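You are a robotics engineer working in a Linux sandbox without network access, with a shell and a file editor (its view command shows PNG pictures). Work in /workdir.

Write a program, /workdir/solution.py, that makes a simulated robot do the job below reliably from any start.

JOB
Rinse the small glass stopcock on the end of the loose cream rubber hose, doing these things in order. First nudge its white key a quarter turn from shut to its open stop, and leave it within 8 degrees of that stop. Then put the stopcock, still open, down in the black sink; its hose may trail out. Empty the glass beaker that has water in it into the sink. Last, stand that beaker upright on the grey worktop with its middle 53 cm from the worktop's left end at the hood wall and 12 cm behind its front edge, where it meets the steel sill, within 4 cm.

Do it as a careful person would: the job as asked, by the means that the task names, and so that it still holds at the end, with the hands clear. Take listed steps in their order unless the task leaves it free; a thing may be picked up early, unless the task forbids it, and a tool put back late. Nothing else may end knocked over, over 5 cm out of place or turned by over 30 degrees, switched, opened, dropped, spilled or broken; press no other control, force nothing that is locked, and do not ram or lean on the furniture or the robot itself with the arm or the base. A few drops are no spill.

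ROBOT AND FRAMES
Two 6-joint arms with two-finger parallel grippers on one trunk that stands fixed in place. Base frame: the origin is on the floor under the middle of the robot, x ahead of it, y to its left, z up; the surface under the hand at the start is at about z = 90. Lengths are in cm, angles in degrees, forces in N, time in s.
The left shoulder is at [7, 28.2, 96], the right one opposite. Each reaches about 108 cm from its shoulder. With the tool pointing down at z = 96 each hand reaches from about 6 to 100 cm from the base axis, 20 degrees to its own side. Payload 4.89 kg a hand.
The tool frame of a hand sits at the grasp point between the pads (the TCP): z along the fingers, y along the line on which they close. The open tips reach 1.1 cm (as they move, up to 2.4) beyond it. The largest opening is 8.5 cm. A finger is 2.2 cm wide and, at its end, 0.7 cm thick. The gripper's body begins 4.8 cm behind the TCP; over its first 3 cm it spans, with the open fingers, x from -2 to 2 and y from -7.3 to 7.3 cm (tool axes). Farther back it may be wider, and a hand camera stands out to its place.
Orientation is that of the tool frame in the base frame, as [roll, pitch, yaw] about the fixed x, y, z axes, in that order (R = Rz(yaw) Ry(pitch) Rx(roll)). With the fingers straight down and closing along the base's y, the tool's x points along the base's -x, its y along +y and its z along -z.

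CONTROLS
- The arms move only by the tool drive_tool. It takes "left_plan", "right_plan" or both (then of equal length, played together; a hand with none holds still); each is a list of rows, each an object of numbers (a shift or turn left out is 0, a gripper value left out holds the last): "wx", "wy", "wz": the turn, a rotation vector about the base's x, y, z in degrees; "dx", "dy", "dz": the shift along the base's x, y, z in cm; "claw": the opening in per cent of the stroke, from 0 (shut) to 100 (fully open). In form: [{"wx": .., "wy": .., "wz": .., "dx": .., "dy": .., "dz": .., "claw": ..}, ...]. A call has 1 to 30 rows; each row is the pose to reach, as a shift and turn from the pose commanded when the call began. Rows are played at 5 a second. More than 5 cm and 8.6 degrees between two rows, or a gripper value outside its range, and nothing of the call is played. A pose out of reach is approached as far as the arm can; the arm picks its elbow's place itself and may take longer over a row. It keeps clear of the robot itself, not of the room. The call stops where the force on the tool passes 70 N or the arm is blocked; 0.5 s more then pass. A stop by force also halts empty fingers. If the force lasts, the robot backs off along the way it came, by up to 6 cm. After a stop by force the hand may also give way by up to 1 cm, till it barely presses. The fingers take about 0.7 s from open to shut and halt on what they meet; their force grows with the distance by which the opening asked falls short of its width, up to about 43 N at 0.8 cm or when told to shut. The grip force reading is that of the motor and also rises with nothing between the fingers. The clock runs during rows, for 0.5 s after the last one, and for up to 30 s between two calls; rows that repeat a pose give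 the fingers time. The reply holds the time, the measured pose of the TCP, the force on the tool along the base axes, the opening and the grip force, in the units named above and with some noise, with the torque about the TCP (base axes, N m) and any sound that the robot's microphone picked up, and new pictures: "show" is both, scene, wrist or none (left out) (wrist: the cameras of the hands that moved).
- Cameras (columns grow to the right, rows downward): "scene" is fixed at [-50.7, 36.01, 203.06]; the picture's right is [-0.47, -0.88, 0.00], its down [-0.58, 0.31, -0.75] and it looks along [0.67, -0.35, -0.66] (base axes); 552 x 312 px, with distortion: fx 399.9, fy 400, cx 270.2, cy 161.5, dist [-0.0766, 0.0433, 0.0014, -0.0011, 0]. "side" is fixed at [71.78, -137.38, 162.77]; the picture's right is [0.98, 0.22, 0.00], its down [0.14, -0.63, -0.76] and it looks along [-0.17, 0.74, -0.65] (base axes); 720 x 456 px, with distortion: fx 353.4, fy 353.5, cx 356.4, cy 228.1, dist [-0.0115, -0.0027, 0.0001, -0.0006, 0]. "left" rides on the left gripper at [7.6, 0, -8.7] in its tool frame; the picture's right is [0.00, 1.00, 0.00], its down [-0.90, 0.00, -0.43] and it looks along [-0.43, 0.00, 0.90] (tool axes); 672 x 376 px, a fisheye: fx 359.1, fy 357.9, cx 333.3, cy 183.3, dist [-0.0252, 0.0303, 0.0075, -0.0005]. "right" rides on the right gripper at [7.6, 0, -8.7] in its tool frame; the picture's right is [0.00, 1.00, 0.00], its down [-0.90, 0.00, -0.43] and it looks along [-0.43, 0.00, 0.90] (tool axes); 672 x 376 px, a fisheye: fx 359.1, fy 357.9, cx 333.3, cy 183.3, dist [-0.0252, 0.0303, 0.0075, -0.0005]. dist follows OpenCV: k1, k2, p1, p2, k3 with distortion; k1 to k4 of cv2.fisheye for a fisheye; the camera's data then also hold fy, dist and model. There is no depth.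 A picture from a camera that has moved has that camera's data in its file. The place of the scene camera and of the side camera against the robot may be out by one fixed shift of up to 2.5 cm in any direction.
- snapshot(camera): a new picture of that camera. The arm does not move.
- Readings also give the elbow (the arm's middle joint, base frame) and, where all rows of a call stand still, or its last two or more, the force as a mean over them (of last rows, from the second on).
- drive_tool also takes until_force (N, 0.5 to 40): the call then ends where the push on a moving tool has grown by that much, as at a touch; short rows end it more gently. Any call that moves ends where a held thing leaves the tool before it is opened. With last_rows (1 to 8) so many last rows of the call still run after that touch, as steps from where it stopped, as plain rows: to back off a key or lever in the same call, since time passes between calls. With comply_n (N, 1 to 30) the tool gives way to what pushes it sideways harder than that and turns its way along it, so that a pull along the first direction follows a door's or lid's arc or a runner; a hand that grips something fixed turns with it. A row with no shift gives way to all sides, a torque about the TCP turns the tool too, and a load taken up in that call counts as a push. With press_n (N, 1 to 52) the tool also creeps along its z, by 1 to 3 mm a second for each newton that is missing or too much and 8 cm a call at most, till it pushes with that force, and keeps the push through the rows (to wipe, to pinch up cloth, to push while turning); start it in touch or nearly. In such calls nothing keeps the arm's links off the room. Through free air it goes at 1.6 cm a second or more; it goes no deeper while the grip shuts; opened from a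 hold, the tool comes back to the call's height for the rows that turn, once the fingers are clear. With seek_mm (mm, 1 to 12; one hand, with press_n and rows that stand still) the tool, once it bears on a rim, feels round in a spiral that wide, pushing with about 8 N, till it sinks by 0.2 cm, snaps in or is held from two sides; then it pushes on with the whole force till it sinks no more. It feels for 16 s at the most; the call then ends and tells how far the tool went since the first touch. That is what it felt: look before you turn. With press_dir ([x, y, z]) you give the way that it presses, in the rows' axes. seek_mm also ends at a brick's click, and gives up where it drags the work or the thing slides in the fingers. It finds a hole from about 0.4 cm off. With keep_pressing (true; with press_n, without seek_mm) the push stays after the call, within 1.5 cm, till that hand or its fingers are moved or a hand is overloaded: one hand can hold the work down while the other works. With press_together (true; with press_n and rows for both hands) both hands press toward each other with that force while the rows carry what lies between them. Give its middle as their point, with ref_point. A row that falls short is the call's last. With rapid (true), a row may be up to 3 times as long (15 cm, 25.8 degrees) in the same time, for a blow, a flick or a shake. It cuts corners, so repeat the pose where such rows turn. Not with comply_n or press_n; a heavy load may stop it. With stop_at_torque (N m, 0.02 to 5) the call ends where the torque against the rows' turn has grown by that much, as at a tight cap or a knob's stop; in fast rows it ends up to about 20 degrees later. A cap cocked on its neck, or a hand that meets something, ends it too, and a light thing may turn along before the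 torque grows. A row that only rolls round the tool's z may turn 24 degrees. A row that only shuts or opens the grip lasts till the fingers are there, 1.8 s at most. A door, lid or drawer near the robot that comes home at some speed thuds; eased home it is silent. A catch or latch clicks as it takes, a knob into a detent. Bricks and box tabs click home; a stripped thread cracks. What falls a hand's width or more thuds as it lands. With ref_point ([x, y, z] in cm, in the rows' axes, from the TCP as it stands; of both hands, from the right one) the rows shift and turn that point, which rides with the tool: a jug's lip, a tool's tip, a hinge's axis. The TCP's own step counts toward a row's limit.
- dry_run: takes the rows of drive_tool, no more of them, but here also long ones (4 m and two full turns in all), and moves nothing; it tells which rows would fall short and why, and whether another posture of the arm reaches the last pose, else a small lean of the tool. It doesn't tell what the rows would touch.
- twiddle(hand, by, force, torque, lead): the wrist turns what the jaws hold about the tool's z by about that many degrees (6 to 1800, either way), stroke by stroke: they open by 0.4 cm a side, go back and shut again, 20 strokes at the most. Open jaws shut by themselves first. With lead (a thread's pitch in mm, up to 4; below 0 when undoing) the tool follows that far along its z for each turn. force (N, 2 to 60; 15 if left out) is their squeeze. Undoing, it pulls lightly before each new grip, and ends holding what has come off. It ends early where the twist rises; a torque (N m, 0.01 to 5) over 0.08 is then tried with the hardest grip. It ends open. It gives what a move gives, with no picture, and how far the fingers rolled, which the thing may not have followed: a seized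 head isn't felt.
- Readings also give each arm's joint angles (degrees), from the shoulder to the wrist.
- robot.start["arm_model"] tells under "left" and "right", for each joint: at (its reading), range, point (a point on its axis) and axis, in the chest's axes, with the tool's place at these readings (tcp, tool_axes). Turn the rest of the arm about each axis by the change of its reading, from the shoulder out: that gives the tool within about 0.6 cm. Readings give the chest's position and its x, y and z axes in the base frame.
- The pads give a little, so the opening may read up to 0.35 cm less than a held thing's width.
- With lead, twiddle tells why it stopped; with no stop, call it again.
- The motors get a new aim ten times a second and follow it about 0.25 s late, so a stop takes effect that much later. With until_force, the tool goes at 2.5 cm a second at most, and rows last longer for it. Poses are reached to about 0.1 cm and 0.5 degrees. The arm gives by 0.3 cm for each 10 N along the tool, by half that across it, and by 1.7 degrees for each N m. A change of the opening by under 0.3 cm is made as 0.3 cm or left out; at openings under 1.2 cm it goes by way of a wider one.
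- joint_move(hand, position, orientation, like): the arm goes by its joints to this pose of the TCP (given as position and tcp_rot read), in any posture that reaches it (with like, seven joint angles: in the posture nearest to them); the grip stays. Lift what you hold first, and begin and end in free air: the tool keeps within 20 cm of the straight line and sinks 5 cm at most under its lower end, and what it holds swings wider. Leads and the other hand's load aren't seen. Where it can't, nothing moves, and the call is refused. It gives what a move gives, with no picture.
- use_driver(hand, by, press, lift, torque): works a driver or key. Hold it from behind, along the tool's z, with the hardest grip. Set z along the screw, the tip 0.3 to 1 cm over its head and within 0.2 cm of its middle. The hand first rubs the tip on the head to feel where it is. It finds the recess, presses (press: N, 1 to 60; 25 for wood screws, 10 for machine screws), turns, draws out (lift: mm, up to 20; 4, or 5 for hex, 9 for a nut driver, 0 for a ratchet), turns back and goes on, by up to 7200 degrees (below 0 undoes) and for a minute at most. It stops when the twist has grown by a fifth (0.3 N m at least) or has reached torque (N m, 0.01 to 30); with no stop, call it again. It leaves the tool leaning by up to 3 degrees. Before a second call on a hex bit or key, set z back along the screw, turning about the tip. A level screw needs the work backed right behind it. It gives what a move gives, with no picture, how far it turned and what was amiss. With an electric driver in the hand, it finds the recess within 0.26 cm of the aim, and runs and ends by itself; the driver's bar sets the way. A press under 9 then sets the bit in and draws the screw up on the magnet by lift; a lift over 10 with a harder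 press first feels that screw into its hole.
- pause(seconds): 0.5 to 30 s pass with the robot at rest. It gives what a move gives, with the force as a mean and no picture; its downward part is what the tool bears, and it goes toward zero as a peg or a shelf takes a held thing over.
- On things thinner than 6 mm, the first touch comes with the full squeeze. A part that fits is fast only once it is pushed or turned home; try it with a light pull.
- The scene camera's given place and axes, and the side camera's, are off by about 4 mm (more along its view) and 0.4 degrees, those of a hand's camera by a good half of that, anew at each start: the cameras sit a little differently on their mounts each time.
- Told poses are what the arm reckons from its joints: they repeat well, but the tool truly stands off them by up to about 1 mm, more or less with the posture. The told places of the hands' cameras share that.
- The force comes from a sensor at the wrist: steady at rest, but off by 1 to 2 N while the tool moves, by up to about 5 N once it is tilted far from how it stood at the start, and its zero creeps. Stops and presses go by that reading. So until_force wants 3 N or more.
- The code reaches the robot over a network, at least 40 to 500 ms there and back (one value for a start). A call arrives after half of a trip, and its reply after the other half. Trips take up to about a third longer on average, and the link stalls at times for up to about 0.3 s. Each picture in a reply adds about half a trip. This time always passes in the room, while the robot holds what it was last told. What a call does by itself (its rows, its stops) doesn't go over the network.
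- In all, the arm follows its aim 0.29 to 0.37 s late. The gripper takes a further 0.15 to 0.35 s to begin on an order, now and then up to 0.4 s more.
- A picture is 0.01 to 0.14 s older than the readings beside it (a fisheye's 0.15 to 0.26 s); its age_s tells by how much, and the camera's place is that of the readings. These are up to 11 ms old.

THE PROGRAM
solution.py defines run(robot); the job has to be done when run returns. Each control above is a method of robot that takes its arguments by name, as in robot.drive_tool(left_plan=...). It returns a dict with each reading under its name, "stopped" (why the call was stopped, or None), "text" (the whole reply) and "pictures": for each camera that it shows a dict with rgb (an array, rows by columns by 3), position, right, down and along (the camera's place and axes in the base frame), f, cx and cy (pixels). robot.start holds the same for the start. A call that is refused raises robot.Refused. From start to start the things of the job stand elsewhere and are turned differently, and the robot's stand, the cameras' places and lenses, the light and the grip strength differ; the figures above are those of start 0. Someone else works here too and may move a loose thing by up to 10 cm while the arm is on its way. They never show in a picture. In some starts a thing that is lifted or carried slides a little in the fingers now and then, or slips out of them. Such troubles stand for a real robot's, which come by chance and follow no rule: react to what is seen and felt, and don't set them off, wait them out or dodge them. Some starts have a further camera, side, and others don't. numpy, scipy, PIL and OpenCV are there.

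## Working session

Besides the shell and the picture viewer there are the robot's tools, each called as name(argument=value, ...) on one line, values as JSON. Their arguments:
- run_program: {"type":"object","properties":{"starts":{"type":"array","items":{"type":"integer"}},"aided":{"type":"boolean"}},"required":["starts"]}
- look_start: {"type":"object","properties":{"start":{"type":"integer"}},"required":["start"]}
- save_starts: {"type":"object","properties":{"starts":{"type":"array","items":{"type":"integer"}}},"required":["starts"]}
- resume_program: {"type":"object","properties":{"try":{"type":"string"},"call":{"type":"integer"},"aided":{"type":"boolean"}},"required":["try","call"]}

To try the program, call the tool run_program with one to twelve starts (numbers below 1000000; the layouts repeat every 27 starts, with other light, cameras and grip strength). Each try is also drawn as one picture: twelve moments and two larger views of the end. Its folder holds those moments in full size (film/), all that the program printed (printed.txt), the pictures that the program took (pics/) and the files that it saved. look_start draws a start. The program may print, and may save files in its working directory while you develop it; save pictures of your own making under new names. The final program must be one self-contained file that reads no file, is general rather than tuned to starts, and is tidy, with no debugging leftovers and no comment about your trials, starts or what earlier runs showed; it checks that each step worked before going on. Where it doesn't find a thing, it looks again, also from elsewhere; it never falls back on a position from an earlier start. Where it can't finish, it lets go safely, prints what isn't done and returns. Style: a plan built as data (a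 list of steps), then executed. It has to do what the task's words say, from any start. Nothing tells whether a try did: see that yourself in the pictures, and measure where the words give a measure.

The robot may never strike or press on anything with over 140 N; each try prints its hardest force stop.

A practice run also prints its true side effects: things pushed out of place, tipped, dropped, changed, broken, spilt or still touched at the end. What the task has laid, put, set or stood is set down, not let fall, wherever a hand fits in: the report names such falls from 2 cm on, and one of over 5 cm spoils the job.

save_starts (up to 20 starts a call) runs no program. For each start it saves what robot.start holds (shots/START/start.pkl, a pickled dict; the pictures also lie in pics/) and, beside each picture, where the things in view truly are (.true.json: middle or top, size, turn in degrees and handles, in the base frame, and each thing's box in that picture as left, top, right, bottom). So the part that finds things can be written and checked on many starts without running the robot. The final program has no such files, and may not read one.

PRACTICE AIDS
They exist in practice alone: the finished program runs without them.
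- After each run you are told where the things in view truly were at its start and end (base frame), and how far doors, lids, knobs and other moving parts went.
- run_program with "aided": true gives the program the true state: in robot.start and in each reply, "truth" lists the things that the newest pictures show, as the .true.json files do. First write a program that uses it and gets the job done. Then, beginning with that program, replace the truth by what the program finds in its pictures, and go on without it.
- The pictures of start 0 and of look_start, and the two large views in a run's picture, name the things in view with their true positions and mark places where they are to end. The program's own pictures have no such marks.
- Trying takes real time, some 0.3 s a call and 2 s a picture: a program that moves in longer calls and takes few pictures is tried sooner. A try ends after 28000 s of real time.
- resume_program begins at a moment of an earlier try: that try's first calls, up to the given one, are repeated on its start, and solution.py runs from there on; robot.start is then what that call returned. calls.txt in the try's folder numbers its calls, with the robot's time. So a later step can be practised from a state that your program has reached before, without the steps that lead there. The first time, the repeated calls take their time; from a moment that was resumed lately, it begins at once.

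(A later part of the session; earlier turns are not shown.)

run_program(starts=[27,28,30,32,33,41,42,44,46,49,52,53], aided=true)

```text
start 27: the program crashed; ended at 4 s after 3 calls; force stops 0; side effects: none; picture: runs/008_start27/film.png
truly, at the start (base frame, cm): stopcock key middle [48.4, -0.2, 93.0], turned to 0.0 degrees (shut 0.0, open 90.0); glass stopcock middle [50.3, 2.6, 91.1], turned 55.0 degrees; cup sink top [68.0, 38.0, 75.7], turned -90.0 degrees; tall beaker middle [55.1, 15.7, 95.6], turned 105.0 degrees; cup sink middle [68.0, 38.0, 80.7], turned -90.0 degrees; hood worktop front top [47.5, -50.0, 90.0], turned -90.0 degrees; hood light switch middle [25.2, 58.0, 130.1], turned to 11.0 degrees (shut -11.0, open 11.0); hood fan switch middle [25.2, 58.0, 115.1], turned to 11.0 degrees (shut -11.0, open 11.0); tube cap middle [70.7, 2.8, 100.3], turned -90.0 degrees; tube cap middle [69.7, 7.1, 100.3], turned -90.0 degrees; spare hose middle [66.1, -4.6, 92.8]; stirring rod middle [63.3, 5.0, 90.3], turned -94.0 degrees; assay tube middle [70.7, 2.8, 95.5], turned -90.0 degrees; assay tube middle [69.7, 7.1, 95.5], turned -90.0 degrees
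truly, at the end (base frame, cm): stopcock key middle [48.4, -0.2, 93.0], turned to 0.0 degrees (shut 0.0, open 90.0); glass stopcock middle [50.3, 2.6, 91.1], turned 55.0 degrees; cup sink top [68.0, 38.0, 75.7], turned -90.0 degrees; tall beaker middle [55.1, 15.7, 95.6], turned 105.0 degrees; cup sink middle [68.0, 38.0, 80.7], turned -90.0 degrees; hood worktop front top [47.5, -50.0, 90.0], turned -90.0 degrees; hood light switch middle [25.2, 58.0, 130.1], turned to 11.0 degrees (shut -11.0, open 11.0); hood fan switch middle [25.2, 58.0, 115.1], turned to 11.0 degrees (shut -11.0, open 11.0); tube cap middle [70.7, 2.8, 100.3], turned -90.0 degrees; tube cap middle [69.7, 7.1, 100.3], turned -90.0 degrees; spare hose middle [66.1, -4.6, 92.8]; stirring rod middle [63.3, 5.0, 90.3], turned -94.0 degrees; assay tube middle [70.7, 2.8, 95.5], turned -90.0 degrees; assay tube middle [69.7, 7.1, 95.5], turned -90.0 degrees
truly, parts that move: stopcock key turns from 0 (shut) to 90 (open) degrees: 0 at the start, 0 to 0 on the way, 0 at the end; hood light switch turns from -11 (shut) to 11 (open) degrees: 11 at the start, 11 to 11 on the way, 11 at the end; hood fan switch turns from -11 (shut) to 11 (open) degrees: 11 at the start, 11 to 11 on the way, 11 at the end
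Traceback (most recent call last):
  File "solution.py", line 886, in run
    try: job.survey()
         ~~~~~~~~~~^^
  File "solution.py", line 780, in survey
    self.hood = find_hood(self.look(self.left))
                          ~~~~~~~~~^^^^^^^^^^^
  File "solution.py", line 739, in look
    return arm.look(self.other(arm))
           ~~~~~~~~^^^^^^^^^^^^^^^^^
  File "solution.py", line 592, in look
    self.reply = self.robot.snapshot(camera=self.name)
                 ~~~~~~~~~~~~~~~~~~~^^^^^^^^^^^^^^^^^^
  File "solution.py", line 853, in call
    log(f'c{s.calls} t{rep["time_s"]} snap {s.n} {cam} {tag}',s.facts())
                       ~~~^^^^^^^^^^
KeyError: 'time_s'

start 28: the program crashed; ended at 4 s after 3 calls; force stops 0; side effects: none; picture: runs/008_start28/film.png
truly, at the start (base frame, cm): stopcock key middle [60.0, -11.3, 93.0], turned to 0.0 degrees (shut 0.0, open 90.0); glass stopcock middle [59.8, -7.9, 91.1], turned 93.0 degrees; cup sink top [73.0, 33.0, 75.7], turned -90.0 degrees; tall beaker middle [58.1, 11.3, 95.6], turned 69.0 degrees; cup sink middle [73.0, 33.0, 80.7], turned -90.0 degrees; hood worktop front top [52.5, -55.0, 90.0], turned -90.0 degrees; tube cap middle [75.7, -2.2, 100.3], turned -90.0 degrees; tube cap middle [74.7, 2.1, 100.3], turned -90.0 degrees; spare hose middle [44.6, 7.0, 89.7]; evaporating basin middle [76.0, -18.0, 91.8], turned -90.0 degrees; assay tube middle [75.7, -2.2, 95.5], turned -90.0 degrees; stirring rod middle [68.3, 0.0, 90.3], turned -94.0 degrees; assay tube middle [74.7, 2.1, 95.5], turned -90.0 degrees; small rack middle [77.0, -3.0, 92.6], turned -77.0 degrees; sponge middle [76.0, 15.5, 91.6]; medium beaker middle [73.0, -42.0, 94.8], turned -62.0 degrees
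truly, at the end (base frame, cm): stopcock key middle [60.0, -11.3, 93.0], turned to 0.0 degrees (shut 0.0, open 90.0); glass stopcock middle [59.8, -7.9, 91.1], turned 93.0 degrees; cup sink top [73.0, 33.0, 75.7], turned -90.0 degrees; tall beaker middle [58.1, 11.3, 95.6], turned 69.0 degrees; cup sink middle [73.0, 33.0, 80.7], turned -90.0 degrees; hood worktop front top [52.5, -55.0, 90.0], turned -90.0 degrees; tube cap middle [75.7, -2.2, 100.3], turned -90.0 degrees; hood fan switch middle [30.2, 53.0, 115.1], turned to 11.0 degrees (shut -11.0, open 11.0); tube cap middle [74.7, 2.1, 100.3], turned -90.0 degrees; evaporating basin middle [76.0, -18.0, 91.8], turned -90.0 degrees; assay tube middle [75.7, -2.2, 95.5], turned -90.0 degrees; stirring rod middle [68.3, 0.0, 90.3], turned -94.0 degrees; assay tube middle [74.7, 2.1, 95.5], turned -90.0 degrees; spare hose middle [44.6, 7.0, 89.7]; small rack middle [77.0, -3.0, 92.6], turned -77.0 degrees; medium beaker middle [73.0, -42.0, 94.8], turned -62.0 degrees
truly, parts that move: stopcock key turns from 0 (shut) to 90 (open) degrees: 0 at the start, 0 to 0 on the way, 0 at the end; hood fan switch turns from -11 (shut) to 11 (open) degrees: 11 at the start, 11 to 11 on the way, 11 at the end
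Traceback (most recent call last):
  File "solution.py", line 886, in run
    try: job.survey()
         ~~~~~~~~~~^^
  File "solution.py", line 780, in survey
    self.hood = find_hood(self.look(self.left))
                          ~~~~~~~~~^^^^^^^^^^^
  File "solution.py", line 739, in look
    return arm.look(self.other(arm))
           ~~~~~~~~^^^^^^^^^^^^^^^^^
  File "solution.py", line 592, in look
    self.reply = self.robot.snapshot(camera=self.name)
                 ~~~~~~~~~~~~~~~~~~~^^^^^^^^^^^^^^^^^^
  File "solution.py", line 853, in call
    log(f'c{s.calls} t{rep["time_s"]} snap {s.n} {cam} {tag}',s.facts())
                       ~~~^^^^^^^^^^
KeyError: 'time_s'

start 30: the program crashed; ended at 4 s after 3 calls; force stops 0; side effects: none; picture: runs/008_start30/film.png
truly, at the start (base frame, cm): stopcock key middle [40.8, -16.8, 93.0], turned to 0.0 degrees (shut 0.0, open 90.0); glass stopcock middle [43.5, -18.8, 91.1], turned -37.0 degrees; cup sink top [73.0, 38.0, 75.7], turned -90.0 degrees; tall beaker middle [59.0, 16.9, 95.6], turned 84.0 degrees; cup sink middle [73.0, 38.0, 80.7], turned -90.0 degrees; hood worktop front top [52.5, -50.0, 90.0], turned -90.0 degrees; hood fan switch middle [30.2, 58.0, 115.1], turned to 11.0 degrees (shut -11.0, open 11.0); tube cap middle [75.7, 2.8, 100.3], turned -90.0 degrees; sponge middle [76.0, 20.5, 91.6]; tube cap middle [74.7, 7.1, 100.3], turned -90.0 degrees; stirring rod middle [68.3, 5.0, 90.3], turned -94.0 degrees; assay tube middle [75.7, 2.8, 95.5], turned -90.0 degrees; evaporating basin middle [76.0, -13.0, 91.8], turned -90.0 degrees; assay tube middle [74.7, 7.1, 95.5], turned -90.0 degrees; spare hose middle [56.8, -40.8, 92.1]; small rack middle [77.0, 2.0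, 92.6], turned -77.0 degrees
truly, at the end (base frame, cm): stopcock key middle [40.8, -16.8, 93.0], turned to 0.0 degrees (shut 0.0, open 90.0); glass stopcock middle [43.5, -18.8, 91.1], turned -37.0 degrees; cup sink top [73.0, 38.0, 75.7], turned -90.0 degrees; tall beaker middle [59.0, 16.9, 95.6], turned 84.0 degrees; cup sink middle [73.0, 38.0, 80.7], turned -90.0 degrees; hood worktop front top [52.5, -50.0, 90.0], turned -90.0 degrees; hood fan switch middle [30.2, 58.0, 115.1], turned to 11.0 degrees (shut -11.0, open 11.0); tube cap middle [75.7, 2.8, 100.3], turned -90.0 degrees; tube cap middle [74.7, 7.1, 100.3], turned -90.0 degrees; stirring rod middle [68.3, 5.0, 90.3], turned -94.0 degrees; assay tube middle [75.7, 2.8, 95.5], turned -90.0 degrees; evaporating basin middle [76.0, -13.0, 91.8], turned -90.0 degrees; assay tube middle [74.7, 7.1, 95.5], turned -90.0 degrees; spare hose middle [56.8, -40.8, 92.1]; small rack middle [77.0, 2.0, 92.6], turned -77.0 degrees; medium beaker middle [73.0, -37.0, 94.8], turned -62.0 degrees
truly, parts that move: stopcock key turns from 0 (shut) to 90 (open) degrees: 0 at the start, 0 to 0 on the way, 0 at the end; hood fan switch turns from -11 (shut) to 11 (open) degrees: 11 at the start, 11 to 11 on the way, 11 at the end
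Traceback (most recent call last):
  File "solution.py", line 886, in run
    try: job.survey()
         ~~~~~~~~~~^^
  File "solution.py", line 780, in survey
    self.hood = find_hood(self.look(self.left))
                          ~~~~~~~~~^^^^^^^^^^^
  File "solution.py", line 739, in look
    return arm.look(self.other(arm))
           ~~~~~~~~^^^^^^^^^^^^^^^^^
  File "solution.py", line 592, in look
    self.reply = self.robot.snapshot(camera=self.name)
                 ~~~~~~~~~~~~~~~~~~~^^^^^^^^^^^^^^^^^^
  File "solution.py", line 853, in call
    log(f'c{s.calls} t{rep["time_s"]} snap {s.n} {cam} {tag}',s.facts())
                       ~~~^^^^^^^^^^
KeyError: 'time_s'

start 32: the program crashed; ended at 4 s after 3 calls; force stops 0; side effects: none; picture: runs/008_start32/film.png
truly, at the start (base frame, cm): stopcock key middle [57.2, -3.1, 93.0], turned to 0.0 degrees (shut 0.0, open 90.0); glass stopcock middle [57.7, -6.5, 91.1], turned -82.0 degrees; cup sink top [68.0, 38.0, 75.7], turned -90.0 degrees; tall beaker middle [55.6, 13.9, 95.6], turned 108.0 degrees; cup sink middle [68.0, 38.0, 80.7], turned -90.0 degrees; hood worktop front top [47.5, -50.0, 90.0], turned -90.0 degrees; tube cap middle [70.7, 2.8, 100.3], turned -90.0 degrees; tube cap middle [69.7, 7.1, 100.3], turned -90.0 degrees; stirring rod middle [63.3, 5.0, 90.3], turned -94.0 degrees; assay tube middle [70.7, 2.8, 95.5], turned -90.0 degrees; assay tube middle [69.7, 7.1, 95.5], turned -90.0 degrees; evaporating basin middle [71.0, -13.0, 91.8], turned -90.0 degrees; spare hose middle [57.0, -32.3, 91.6]; small rack middle [72.0, 2.0, 92.6], turned -77.0 degrees; sponge middle [71.0, 20.5, 91.6]; medium beaker middle [68.0, -37.0, 94.8], turned -62.0 degrees
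truly, at the end (base frame, cm): stopcock key middle [57.2, -3.1, 93.0], turned to 0.0 degrees (shut 0.0, open 90.0); glass stopcock middle [57.7, -6.5, 91.1], turned -82.0 degrees; cup sink top [68.0, 38.0, 75.7], turned -90.0 degrees; tall beaker middle [55.6, 13.9, 95.6], turned 108.0 degrees; cup sink middle [68.0, 38.0, 80.7], turned -90.0 degrees; hood worktop front top [47.5, -50.0, 90.0], turned -90.0 degrees; tube cap middle [70.7, 2.8, 100.3], turned -90.0 degrees; tube cap middle [69.7, 7.1, 100.3], turned -90.0 degrees; stirring rod middle [63.3, 5.0, 90.3], turned -94.0 degrees; assay tube middle [70.7, 2.8, 95.5], turned -90.0 degrees; assay tube middle [69.7, 7.1, 95.5], turned -90.0 degrees; evaporating basin middle [71.0, -13.0, 91.8], turned -90.0 degrees; spare hose middle [57.0, -32.3, 91.6]; small rack middle [72.0, 2.0, 92.6], turned -77.0 degrees; hood fan switch middle [25.2, 58.0, 115.1], turned to 11.0 degrees (shut -11.0, open 11.0); medium beaker middle [68.0, -37.0, 94.8], turned -62.0 degrees
truly, parts that move: stopcock key turns from 0 (shut) to 90 (open) degrees: 0 at the start, 0 to 0 on the way, 0 at the end; hood fan switch turns from -11 (shut) to 11 (open) degrees: 11 at the start, 11 to 11 on the way, 11 at the end
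Traceback (most recent call last):
  File "solution.py", line 886, in run
    try: job.survey()
         ~~~~~~~~~~^^
  File "solution.py", line 780, in survey
    self.hood = find_hood(self.look(self.left))
                          ~~~~~~~~~^^^^^^^^^^^
  File "solution.py", line 739, in look
    return arm.look(self.other(arm))
           ~~~~~~~~^^^^^^^^^^^^^^^^^
  File "solution.py", line 592, in look
    self.reply = self.robot.snapshot(camera=self.name)
                 ~~~~~~~~~~~~~~~~~~~^^^^^^^^^^^^^^^^^^
  File "solution.py", line 853, in call
    log(f'c{s.calls} t{rep["time_s"]} snap {s.n} {cam} {tag}',s.facts())
                       ~~~^^^^^^^^^^
KeyError: 'time_s'

start 33: the program crashed; ended at 3 s after 3 calls; force stops 0; side effects: none; picture: runs/008_start33/film.png
truly, at the start (base frame, cm): stopcock key middle [50.6, -17.2, 93.0], turned to 0.0 degrees (shut 0.0, open 90.0); glass stopcock middle [50.6, -20.6, 91.1], turned -90.0 degrees; cup sink top [63.0, 38.0, 75.7], turned -90.0 degrees; tall beaker middle [45.9, 11.2, 95.6], turned -129.0 degrees; cup sink middle [63.0, 38.0, 80.7], turned -90.0 degrees; hood worktop front top [42.5, -50.0, 90.0], turned -90.0 degrees; evaporating basin middle [66.0, -13.0, 91.8], turned -90.0 degrees; tube cap middle [65.7, 2.8, 100.3], turned -90.0 degrees; medium beaker middle [63.0, -37.0, 94.8], turned -62.0 degrees; assay tube middle [65.7, 2.8, 95.5], turned -90.0 degrees; tube cap middle [64.7, 7.1, 100.3], turned -90.0 degrees; weighing boat middle [77.0, -18.5, 90.5], turned -105.0 degrees; assay tube middle [64.7, 7.1, 95.5], turned -90.0 degrees; small rack middle [67.0, 2.0, 92.6], turned -77.0 degrees; stirring rod middle [58.3, 5.0, 90.3], turned -94.0 degrees; measuring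 cylinder middle [83.0, -25.0, 102.5], turned -90.0 degrees
truly, at the end (base frame, cm): stopcock key middle [50.6, -17.2, 93.0], turned to 0.0 degrees (shut 0.0, open 90.0); glass stopcock middle [50.6, -20.6, 91.1], turned -90.0 degrees; cup sink top [63.0, 38.0, 75.7], turned -90.0 degrees; tall beaker middle [45.9, 11.2, 95.6], turned -129.0 degrees; cup sink middle [63.0, 38.0, 80.7], turned -90.0 degrees; hood worktop front top [42.5, -50.0, 90.0], turned -90.0 degrees; evaporating basin middle [66.0, -13.0, 91.8], turned -90.0 degrees; tube cap middle [65.7, 2.8, 100.3], turned -90.0 degrees; medium beaker middle [63.0, -37.0, 94.8], turned -62.0 degrees; assay tube middle [65.7, 2.8, 95.5], turned -90.0 degrees; tube cap middle [64.7, 7.1, 100.3], turned -90.0 degrees; weighing boat middle [77.0, -18.5, 90.5], turned -105.0 degrees; assay tube middle [64.7, 7.1, 95.5], turned -90.0 degrees; small rack middle [67.0, 2.0, 92.6], turned -77.0 degrees; stirring rod middle [58.3, 5.0, 90.3], turned -94.0 degrees; measuring cylinder middle [83.0, -25.0, 102.5], turned -90.0 degrees
truly, parts that move: stopcock key turns from 0 (shut) to 90 (open) degrees: 0 at the start, 0 to 0 on the way, 0 at the end
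Traceback (most recent call last):
  File "solution.py", line 886, in run
    try: job.survey()
         ~~~~~~~~~~^^
  File "solution.py", line 780, in survey
    self.hood = find_hood(self.look(self.left))
                          ~~~~~~~~~^^^^^^^^^^^
  File "solution.py", line 739, in look
    return arm.look(self.other(arm))
           ~~~~~~~~^^^^^^^^^^^^^^^^^
  File "solution.py", line 592, in look
    self.reply = self.robot.snapshot(camera=self.name)
                 ~~~~~~~~~~~~~~~~~~~^^^^^^^^^^^^^^^^^^
  File "solution.py", line 853, in call
    log(f'c{s.calls} t{rep["time_s"]} snap {s.n} {cam} {tag}',s.facts())
                       ~~~^^^^^^^^^^
KeyError: 'time_s'

start 41: the program crashed; ended at 4 s after 3 calls; force stops 0; side effects: none; picture: runs/008_start41/film.png
truly, at the start (base frame, cm): stopcock key middle [54.0, -25.4, 93.0], turned to 0.0 degrees (shut 0.0, open 90.0); glass stopcock middle [51.7, -23.0, 91.1], turned 133.0 degrees; cup sink top [68.0, 38.0, 75.7], turned -90.0 degrees; tall beaker middle [48.1, 14.7, 95.6], turned -174.0 degrees; cup sink middle [68.0, 38.0, 80.7], turned -90.0 degrees; hood worktop front top [47.5, -50.0, 90.0], turned -90.0 degrees; tube cap middle [70.7, 2.8, 100.3], turned -90.0 degrees; evaporating basin middle [71.0, -13.0, 91.8], turned -90.0 degrees; tube cap middle [69.7, 7.1, 100.3], turned -90.0 degrees; assay tube middle [70.7, 2.8, 95.5], turned -90.0 degrees; hood fan switch middle [25.2, 58.0, 115.1], turned to 11.0 degrees (shut -11.0, open 11.0); medium beaker middle [68.0, -37.0, 94.8], turned -62.0 degrees; stirring rod middle [63.3, 5.0, 90.3], turned -94.0 degrees; assay tube middle [69.7, 7.1, 95.5], turned -90.0 degrees; small rack middle [72.0, 2.0, 92.6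], turned -77.0 degrees; hood light switch middle [25.2, 58.0, 130.1], turned to 11.0 degrees (shut -11.0, open 11.0)
truly, at the end (base frame, cm): stopcock key middle [54.0, -25.4, 93.0], turned to 0.0 degrees (shut 0.0, open 90.0); glass stopcock middle [51.7, -23.0, 91.1], turned 133.0 degrees; cup sink top [68.0, 38.0, 75.7], turned -90.0 degrees; tall beaker middle [48.1, 14.7, 95.6], turned -174.0 degrees; cup sink middle [68.0, 38.0, 80.7], turned -90.0 degrees; hood worktop front top [47.5, -50.0, 90.0], turned -90.0 degrees; evaporating basin middle [71.0, -13.0, 91.8], turned -90.0 degrees; tube cap middle [69.7, 7.1, 100.3], turned -90.0 degrees; assay tube middle [70.7, 2.8, 95.5], turned -90.0 degrees; medium beaker middle [68.0, -37.0, 94.8], turned -62.0 degrees; stirring rod middle [63.3, 5.0, 90.3], turned -94.0 degrees; assay tube middle [69.7, 7.1, 95.5], turned -90.0 degrees; hood light switch middle [25.2, 58.0, 130.1], turned to 11.0 degrees (shut -11.0, open 11.0); small rack middle [72.0, 2.0, 92.6], turned -77.0 degrees; spare hose middle [30.9, -16.6, 87.6]; hood fan switch middle [25.2, 58.0, 115.1], turned to 11.0 degrees (shut -11.0, open 11.0)
truly, parts that move: stopcock key turns from 0 (shut) to 90 (open) degrees: 0 at the start, 0 to 0 on the way, 0 at the end; hood fan switch turns from -11 (shut) to 11 (open) degrees: 11 at the start, 11 to 11 on the way, 11 at the end; hood light switch turns from -11 (shut) to 11 (open) degrees: 11 at the start, 11 to 11 on the way, 11 at the end
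Traceback (most recent call last):
  File "solution.py", line 886, in run
    try: job.survey()
         ~~~~~~~~~~^^
  File "solution.py", line 780, in survey
    self.hood = find_hood(self.look(self.left))
                          ~~~~~~~~~^^^^^^^^^^^
  File "solution.py", line 739, in look
    return arm.look(self.other(arm))
           ~~~~~~~~^^^^^^^^^^^^^^^^^
  File "solution.py", line 592, in look
    self.reply = self.robot.snapshot(camera=self.name)
                 ~~~~~~~~~~~~~~~~~~~^^^^^^^^^^^^^^^^^^
  File "solution.py", line 853, in call
    log(f'c{s.calls} t{rep["time_s"]} snap {s.n} {cam} {tag}',s.facts())
                       ~~~^^^^^^^^^^
KeyError: 'time_s'

start 42: the program crashed; ended at 3 s after 3 calls; force stops 0; side effects: none; picture: runs/008_start42/film.png
truly, at the start (base frame, cm): stopcock key middle [55.9, -15.9, 93.0], turned to 0.0 degrees (shut 0.0, open 90.0); glass stopcock middle [57.2, -19.0, 91.1], turned -67.0 degrees; cup sink top [68.0, 38.0, 75.7], turned -90.0 degrees; tall beaker middle [57.4, 17.5, 95.6], turned 87.0 degrees; cup sink middle [68.0, 38.0, 80.7], turned -90.0 degrees; hood worktop front top [47.5, -50.0, 90.0], turned -90.0 degrees; tube cap middle [69.7, 7.1, 100.3], turned -90.0 degrees; sponge middle [71.0, 20.5, 91.6]; assay tube middle [69.7, 7.1, 95.5], turned -90.0 degrees; tube cap middle [70.7, 2.8, 100.3], turned -90.0 degrees; stirring rod middle [63.3, 5.0, 90.3], turned -94.0 degrees; evaporating basin middle [71.0, -13.0, 91.8], turned -90.0 degrees; assay tube middle [70.7, 2.8, 95.5], turned -90.0 degrees; medium beaker middle [68.0, -37.0, 94.8], turned -62.0 degrees; small rack middle [72.0, 2.0, 92.6], turned -77.0 degrees; waste beaker middle [85.0, 19.0, 96.3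], turned -50.0 degrees
truly, at the end (base frame, cm): stopcock key middle [55.9, -15.9, 93.0], turned to 0.0 degrees (shut 0.0, open 90.0); glass stopcock middle [57.2, -19.0, 91.1], turned -67.0 degrees; cup sink top [68.0, 38.0, 75.7], turned -90.0 degrees; tall beaker middle [57.4, 17.5, 95.6], turned 87.0 degrees; cup sink middle [68.0, 38.0, 80.7], turned -90.0 degrees; hood worktop front top [47.5, -50.0, 90.0], turned -90.0 degrees; tube cap middle [70.7, 2.8, 100.3], turned -90.0 degrees; hood fan switch middle [25.2, 58.0, 115.1], turned to 11.0 degrees (shut -11.0, open 11.0); tube cap middle [69.7, 7.1, 100.3], turned -90.0 degrees; evaporating basin middle [71.0, -13.0, 91.8], turned -90.0 degrees; assay tube middle [70.7, 2.8, 95.5], turned -90.0 degrees; stirring rod middle [63.3, 5.0, 90.3], turned -94.0 degrees; assay tube middle [69.7, 7.1, 95.5], turned -90.0 degrees; medium beaker middle [68.0, -37.0, 94.8], turned -62.0 degrees; small rack middle [72.0, 2.0, 92.6], turned -77.0 degrees; spare hose middle [58.9, -44.6, 91.5]
truly, parts that move: stopcock key turns from 0 (shut) to 90 (open) degrees: 0 at the start, 0 to 0 on the way, 0 at the end; hood fan switch turns from -11 (shut) to 11 (open) degrees: 11 at the start, 11 to 11 on the way, 11 at the end
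Traceback (most recent call last):
  File "solution.py", line 886, in run
    try: job.survey()
         ~~~~~~~~~~^^
  File "solution.py", line 780, in survey
    self.hood = find_hood(self.look(self.left))
                          ~~~~~~~~~^^^^^^^^^^^
  File "solution.py", line 739, in look
    return arm.look(self.other(arm))
           ~~~~~~~~^^^^^^^^^^^^^^^^^
  File "solution.py", line 592, in look
    self.reply = self.robot.snapshot(camera=self.name)
                 ~~~~~~~~~~~~~~~~~~~^^^^^^^^^^^^^^^^^^
  File "solution.py", line 853, in call
    log(f'c{s.calls} t{rep["time_s"]} snap {s.n} {cam} {tag}',s.facts())
                       ~~~^^^^^^^^^^
KeyError: 'time_s'

start 44: the program crashed; ended at 4 s after 3 calls; force stops 0; side effects: none; picture: runs/008_start44/film.png
truly, at the start (base frame, cm): stopcock key middle [41.7, 2.4, 93.0], turned to 0.0 degrees (shut 0.0, open 90.0); glass stopcock middle [38.3, 2.7, 91.1], turned 175.0 degrees; cup sink top [63.0, 38.0, 75.7], turned -90.0 degrees; tall beaker middle [50.3, 16.6, 95.6], turned 21.0 degrees; cup sink middle [63.0, 38.0, 80.7], turned -90.0 degrees; hood worktop front top [42.5, -50.0, 90.0], turned -90.0 degrees; tube cap middle [65.7, 2.8, 100.3], turned -90.0 degrees; tube cap middle [64.7, 7.1, 100.3], turned -90.0 degrees; stirring rod middle [58.3, 5.0, 90.3], turned -94.0 degrees; assay tube middle [65.7, 2.8, 95.5], turned -90.0 degrees; assay tube middle [64.7, 7.1, 95.5], turned -90.0 degrees; sponge middle [66.0, 20.5, 91.6]; small rack middle [67.0, 2.0, 92.6], turned -77.0 degrees; evaporating basin middle [66.0, -13.0, 91.8], turned -90.0 degrees; spare hose middle [13.1, 8.6, 88.9]; water tap lever middle [82.0, 35.6, 96.4], turned to 0.0 degrees (shut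 0.0, open 80.0)
truly, at the end (base frame, cm): stopcock key middle [41.7, 2.4, 93.0], turned to 0.0 degrees (shut 0.0, open 90.0); glass stopcock middle [38.3, 2.7, 91.1], turned 175.0 degrees; cup sink top [63.0, 38.0, 75.7], turned -90.0 degrees; tall beaker middle [50.3, 16.6, 95.6], turned 21.0 degrees; cup sink middle [63.0, 38.0, 80.7], turned -90.0 degrees; hood worktop front top [42.5, -50.0, 90.0], turned -90.0 degrees; tube cap middle [65.7, 2.8, 100.3], turned -90.0 degrees; tube cap middle [64.7, 7.1, 100.3], turned -90.0 degrees; stirring rod middle [58.3, 5.0, 90.3], turned -94.0 degrees; assay tube middle [65.7, 2.8, 95.5], turned -90.0 degrees; assay tube middle [64.7, 7.1, 95.5], turned -90.0 degrees; small rack middle [67.0, 2.0, 92.6], turned -77.0 degrees; evaporating basin middle [66.0, -13.0, 91.8], turned -90.0 degrees; spare hose middle [13.1, 8.6, 88.9]
truly, parts that move: stopcock key turns from 0 (shut) to 90 (open) degrees: 0 at the start, 0 to 0 on the way, 0 at the end; water tap lever turns from 0 (shut) to 80 (open) degrees: 0 at the start, 0 to 0 on the way, 0 at the end
Traceback (most recent call last):
  File "solution.py", line 886, in run
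    try: job.survey()
         ~~~~~~~~~~^^
  File "solution.py", line 780, in survey
    self.hood = find_hood(self.look(self.left))
                          ~~~~~~~~~^^^^^^^^^^^
  File "solution.py", line 739, in look
    return arm.look(self.other(arm))
           ~~~~~~~~^^^^^^^^^^^^^^^^^
  File "solution.py", line 592, in look
    self.reply = self.robot.snapshot(camera=self.name)
                 ~~~~~~~~~~~~~~~~~~~^^^^^^^^^^^^^^^^^^
  File "solution.py", line 853, in call
    log(f'c{s.calls} t{rep["time_s"]} snap {s.n} {cam} {tag}',s.facts())
                       ~~~^^^^^^^^^^
KeyError: 'time_s'

start 46: the program crashed; ended at 3 s after 3 calls; force stops 0; side effects: none; picture: runs/008_start46/film.png
truly, at the start (base frame, cm): stopcock key middle [59.5, -8.6, 93.0], turned to 0.0 degrees (shut 0.0, open 90.0); glass stopcock middle [59.1, -5.2, 91.1], turned 96.0 degrees; cup sink top [73.0, 33.0, 75.7], turned -90.0 degrees; tall beaker middle [53.3, 7.6, 95.6], turned -23.0 degrees; cup sink middle [73.0, 33.0, 80.7], turned -90.0 degrees; hood worktop front top [52.5, -55.0, 90.0], turned -90.0 degrees; spare hose middle [46.6, -0.2, 94.1]; hood fan switch middle [30.2, 53.0, 115.1], turned to 11.0 degrees (shut -11.0, open 11.0); hood light switch middle [30.2, 53.0, 130.1], turned to 11.0 degrees (shut -11.0, open 11.0); tube cap middle [75.7, -2.2, 100.3], turned -90.0 degrees; tube cap middle [74.7, 2.1, 100.3], turned -90.0 degrees; stirring rod middle [68.3, 0.0, 90.3], turned -94.0 degrees; assay tube middle [75.7, -2.2, 95.5], turned -90.0 degrees; assay tube middle [74.7, 2.1, 95.5], turned -90.0 degrees; evaporating basin middle [76.0, -18.0, 91.8], turned -90.0 degrees; small rack middle [77.0, -3.0, 92.6], turned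 -77.0 degrees
truly, at the end (base frame, cm): stopcock key middle [59.5, -8.6, 93.0], turned to 0.0 degrees (shut 0.0, open 90.0); glass stopcock middle [59.1, -5.2, 91.1], turned 96.0 degrees; cup sink top [73.0, 33.0, 75.7], turned -90.0 degrees; tall beaker middle [53.3, 7.6, 95.6], turned -23.0 degrees; cup sink middle [73.0, 33.0, 80.7], turned -90.0 degrees; hood worktop front top [52.5, -55.0, 90.0], turned -90.0 degrees; spare hose middle [46.6, -0.2, 94.1]; hood light switch middle [30.2, 53.0, 130.1], turned to 11.0 degrees (shut -11.0, open 11.0); hood fan switch middle [30.2, 53.0, 115.1], turned to 11.0 degrees (shut -11.0, open 11.0); tube cap middle [75.7, -2.2, 100.3], turned -90.0 degrees; tube cap middle [74.7, 2.1, 100.3], turned -90.0 degrees; stirring rod middle [68.3, 0.0, 90.3], turned -94.0 degrees; assay tube middle [75.7, -2.2, 95.5], turned -90.0 degrees; assay tube middle [74.7, 2.1, 95.5], turned -90.0 degrees; evaporating basin middle [76.0, -18.0, 91.8], turned -90.0 degrees; small rack middle [77.0, -3.0, 92.6], turned -77.0 degrees
truly, parts that move: stopcock key turns from 0 (shut) to 90 (open) degrees: 0 at the start, 0 to 0 on the way, 0 at the end; hood fan switch turns from -11 (shut) to 11 (open) degrees: 11 at the start, 11 to 11 on the way, 11 at the end; hood light switch turns from -11 (shut) to 11 (open) degrees: 11 at the start, 11 to 11 on the way, 11 at the end
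Traceback (most recent call last):
  File "solution.py", line 886, in run
    try: job.survey()
         ~~~~~~~~~~^^
  File "solution.py", line 780, in survey
    self.hood = find_hood(self.look(self.left))
                          ~~~~~~~~~^^^^^^^^^^^
  File "solution.py", line 739, in look
    return arm.look(self.other(arm))
           ~~~~~~~~^^^^^^^^^^^^^^^^^
  File "solution.py", line 592, in look
    self.reply = self.robot.snapshot(camera=self.name)
                 ~~~~~~~~~~~~~~~~~~~^^^^^^^^^^^^^^^^^^
  File "solution.py", line 853, in call
    log(f'c{s.calls} t{rep["time_s"]} snap {s.n} {cam} {tag}',s.facts())
                       ~~~^^^^^^^^^^
KeyError: 'time_s'

start 49: the program crashed; ended at 3 s after 3 calls; force stops 0; side effects: none; picture: runs/008_start49/film.png
truly, at the start (base frame, cm): stopcock key middle [47.2, -22.5, 93.0], turned to 0.0 degrees (shut 0.0, open 90.0); glass stopcock middle [43.8, -22.7, 91.1], turned -177.0 degrees; cup sink top [73.0, 33.0, 75.7], turned -90.0 degrees; tall beaker middle [54.9, 10.1, 95.6], turned -32.0 degrees; cup sink middle [73.0, 33.0, 80.7], turned -90.0 degrees; hood worktop front top [52.5, -55.0, 90.0], turned -90.0 degrees; hood fan switch middle [30.2, 53.0, 115.1], turned to 11.0 degrees (shut -11.0, open 11.0); tube cap middle [75.7, -2.2, 100.3], turned -90.0 degrees; tube cap middle [74.7, 2.1, 100.3], turned -90.0 degrees; evaporating basin middle [76.0, -18.0, 91.8], turned -90.0 degrees; assay tube middle [75.7, -2.2, 95.5], turned -90.0 degrees; stirring rod middle [68.3, 0.0, 90.3], turned -94.0 degrees; assay tube middle [74.7, 2.1, 95.5], turned -90.0 degrees; small rack middle [77.0, -3.0, 92.6], turned -77.0 degrees; medium beaker middle [73.0, -42.0, 94.8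], turned -62.0 degrees; weighing boat middle [87.0, -23.5, 90.5], turned -105.0 degrees
truly, at the end (base frame, cm): stopcock key middle [47.2, -22.5, 93.0], turned to 0.0 degrees (shut 0.0, open 90.0); glass stopcock middle [43.8, -22.7, 91.1], turned -177.0 degrees; cup sink top [73.0, 33.0, 75.7], turned -90.0 degrees; tall beaker middle [54.9, 10.1, 95.6], turned -32.0 degrees; cup sink middle [73.0, 33.0, 80.7], turned -90.0 degrees; hood worktop front top [52.5, -55.0, 90.0], turned -90.0 degrees; hood fan switch middle [30.2, 53.0, 115.1], turned to 11.0 degrees (shut -11.0, open 11.0); tube cap middle [75.7, -2.2, 100.3], turned -90.0 degrees; tube cap middle [74.7, 2.1, 100.3], turned -90.0 degrees; evaporating basin middle [76.0, -18.0, 91.8], turned -90.0 degrees; assay tube middle [75.7, -2.2, 95.5], turned -90.0 degrees; stirring rod middle [68.3, 0.0, 90.3], turned -94.0 degrees; assay tube middle [74.7, 2.1, 95.5], turned -90.0 degrees; small rack middle [77.0, -3.0, 92.6], turned -77.0 degrees; medium beaker middle [73.0, -42.0, 94.8], turned -62.0 degrees; weighing boat middle [87.0, -23.5, 90.5], turned -105.0 degrees
truly, parts that move: stopcock key turns from 0 (shut) to 90 (open) degrees: 0 at the start, 0 to 0 on the way, 0 at the end; hood fan switch turns from -11 (shut) to 11 (open) degrees: 11 at the start, 11 to 11 on the way, 11 at the end
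Traceback (most recent call last):
  File "solution.py", line 886, in run
    try: job.survey()
         ~~~~~~~~~~^^
  File "solution.py", line 780, in survey
    self.hood = find_hood(self.look(self.left))
                          ~~~~~~~~~^^^^^^^^^^^
  File "solution.py", line 739, in look
    return arm.look(self.other(arm))
           ~~~~~~~~^^^^^^^^^^^^^^^^^
  File "solution.py", line 592, in look
    self.reply = self.robot.snapshot(camera=self.name)
                 ~~~~~~~~~~~~~~~~~~~^^^^^^^^^^^^^^^^^^
  File "solution.py", line 853, in call
    log(f'c{s.calls} t{rep["time_s"]} snap {s.n} {cam} {tag}',s.facts())
                       ~~~^^^^^^^^^^
KeyError: 'time_s'

start 52: the program crashed; ended at 5 s after 3 calls; force stops 0; side effects: none; picture: runs/008_start52/film.png
truly, at the start (base frame, cm): stopcock key middle [39.3, -3.0, 93.0], turned to 0.0 degrees (shut 0.0, open 90.0); glass stopcock middle [41.2, -0.2, 91.1], turned 54.0 degrees; cup sink top [63.0, 43.0, 75.7], turned -90.0 degrees; tall beaker middle [44.0, 16.7, 95.6], turned 178.0 degrees; cup sink middle [63.0, 43.0, 80.7], turned -90.0 degrees; hood worktop front top [42.5, -45.0, 90.0], turned -90.0 degrees; sponge middle [66.0, 25.5, 91.6]; tube cap middle [65.7, 7.8, 100.3], turned -90.0 degrees; hood fan switch middle [20.2, 63.0, 115.1], turned to 11.0 degrees (shut -11.0, open 11.0); tube cap middle [64.7, 12.1, 100.3], turned -90.0 degrees; spare hose middle [56.6, -8.7, 91.4]; hood light switch middle [20.2, 63.0, 130.1], turned to 11.0 degrees (shut -11.0, open 11.0); assay tube middle [64.7, 12.1, 95.5], turned -90.0 degrees; assay tube middle [65.7, 7.8, 95.5], turned -90.0 degrees; stirring rod middle [58.3, 10.0, 90.3], turned -94.0 degrees; water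 tap lever middle [82.0, 40.6, 96.4], turned to 0.0 degrees (shut 0.0, open 80.0)
truly, at the end (base frame, cm): stopcock key middle [39.3, -3.0, 93.0], turned to 0.0 degrees (shut 0.0, open 90.0); glass stopcock middle [41.2, -0.2, 91.1], turned 54.0 degrees; cup sink top [63.0, 43.0, 75.7], turned -90.0 degrees; tall beaker middle [44.0, 16.7, 95.6], turned 178.0 degrees; cup sink middle [63.0, 43.0, 80.7], turned -90.0 degrees; hood worktop front top [42.5, -45.0, 90.0], turned -90.0 degrees; tube cap middle [65.7, 7.8, 100.3], turned -90.0 degrees; tube cap middle [64.7, 12.1, 100.3], turned -90.0 degrees; spare hose middle [56.6, -8.7, 91.4]; assay tube middle [65.7, 7.8, 95.5], turned -90.0 degrees; stirring rod middle [58.3, 10.0, 90.3], turned -94.0 degrees; assay tube middle [64.7, 12.1, 95.5], turned -90.0 degrees; hood light switch middle [20.2, 63.0, 130.1], turned to 11.0 degrees (shut -11.0, open 11.0); evaporating basin middle [66.0, -8.0, 91.8], turned -90.0 degrees; small rack middle [67.0, 7.0, 92.6], turned -77.0 degrees; hood fan switch middle [20.2, 63.0, 115.1], turned to 11.0 degrees (shut -11.0, open 11.0)
truly, parts that move: stopcock key turns from 0 (shut) to 90 (open) degrees: 0 at the start, 0 to 0 on the way, 0 at the end; hood fan switch turns from -11 (shut) to 11 (open) degrees: 11 at the start, 11 to 11 on the way, 11 at the end; hood light switch turns from -11 (shut) to 11 (open) degrees: 11 at the start, 11 to 11 on the way, 11 at the end; water tap lever turns from 0 (shut) to 80 (open) degrees: 0 at the start, 0 to 0 on the way, 0 at the end
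Traceback (most recent call last):
  File "solution.py", line 886, in run
    try: job.survey()
         ~~~~~~~~~~^^
  File "solution.py", line 780, in survey
    self.hood = find_hood(self.look(self.left))
                          ~~~~~~~~~^^^^^^^^^^^
  File "solution.py", line 739, in look
    return arm.look(self.other(arm))
           ~~~~~~~~^^^^^^^^^^^^^^^^^
  File "solution.py", line 592, in look
    self.reply = self.robot.snapshot(camera=self.name)
                 ~~~~~~~~~~~~~~~~~~~^^^^^^^^^^^^^^^^^^
  File "solution.py", line 853, in call
    log(f'c{s.calls} t{rep["time_s"]} snap {s.n} {cam} {tag}',s.facts())
                       ~~~^^^^^^^^^^
KeyError: 'time_s'

start 53: the program crashed; ended at 4 s after 3 calls; force stops 0; side effects: none; picture: runs/008_start53/film.png
truly, at the start (base frame, cm): stopcock key middle [45.1, -15.4, 93.0], turned to 0.0 degrees (shut 0.0, open 90.0); glass stopcock middle [46.1, -12.1, 91.1], turned 74.0 degrees; cup sink top [63.0, 43.0, 75.7], turned -90.0 degrees; tall beaker middle [52.4, 20.2, 95.6], turned -87.0 degrees; cup sink middle [63.0, 43.0, 80.7], turned -90.0 degrees; hood worktop front top [42.5, -45.0, 90.0], turned -90.0 degrees; tube cap middle [65.7, 7.8, 100.3], turned -90.0 degrees; spare hose middle [59.2, -16.3, 92.1]; tube cap middle [64.7, 12.1, 100.3], turned -90.0 degrees; evaporating basin middle [66.0, -8.0, 91.8], turned -90.0 degrees; assay tube middle [65.7, 7.8, 95.5], turned -90.0 degrees; stirring rod middle [58.3, 10.0, 90.3], turned -94.0 degrees; sponge middle [66.0, 25.5, 91.6]; assay tube middle [64.7, 12.1, 95.5], turned -90.0 degrees; small rack middle [67.0, 7.0, 92.6], turned -77.0 degrees; medium beaker middle [63.0, -32.0, 94.8], turned -62.0 degrees
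truly, at the end (base frame, cm): stopcock key middle [45.1, -15.4, 93.0], turned to 0.0 degrees (shut 0.0, open 90.0); glass stopcock middle [46.1, -12.1, 91.1], turned 74.0 degrees; cup sink top [63.0, 43.0, 75.7], turned -90.0 degrees; tall beaker middle [52.4, 20.2, 95.6], turned -87.0 degrees; cup sink middle [63.0, 43.0, 80.7], turned -90.0 degrees; hood worktop front top [42.5, -45.0, 90.0], turned -90.0 degrees; tube cap middle [65.7, 7.8, 100.3], turned -90.0 degrees; spare hose middle [59.2, -16.3, 92.1]; tube cap middle [64.7, 12.1, 100.3], turned -90.0 degrees; evaporating basin middle [66.0, -8.0, 91.8], turned -90.0 degrees; assay tube middle [65.7, 7.8, 95.5], turned -90.0 degrees; stirring rod middle [58.3, 10.0, 90.3], turned -94.0 degrees; assay tube middle [64.7, 12.1, 95.5], turned -90.0 degrees; small rack middle [67.0, 7.0, 92.6], turned -77.0 degrees; medium beaker middle [63.0, -32.0, 94.8], turned -62.0 degrees; weighing boat middle [77.0, -13.5, 90.5], turned -105.0 degrees
truly, parts that move: stopcock key turns from 0 (shut) to 90 (open) degrees: 0 at the start, 0 to 0 on the way, 0 at the end
Traceback (most recent call last):
  File "solution.py", line 886, in run
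    try: job.survey()
         ~~~~~~~~~~^^
  File "solution.py", line 780, in survey
    self.hood = find_hood(self.look(self.left))
                          ~~~~~~~~~^^^^^^^^^^^
  File "solution.py", line 739, in look
    return arm.look(self.other(arm))
           ~~~~~~~~^^^^^^^^^^^^^^^^^
  File "solution.py", line 592, in look
    self.reply = self.robot.snapshot(camera=self.name)
                 ~~~~~~~~~~~~~~~~~~~^^^^^^^^^^^^^^^^^^
  File "solution.py", line 853, in call
    log(f'c{s.calls} t{rep["time_s"]} snap {s.n} {cam} {tag}',s.facts())
                       ~~~^^^^^^^^^^
KeyError: 'time_s'
```

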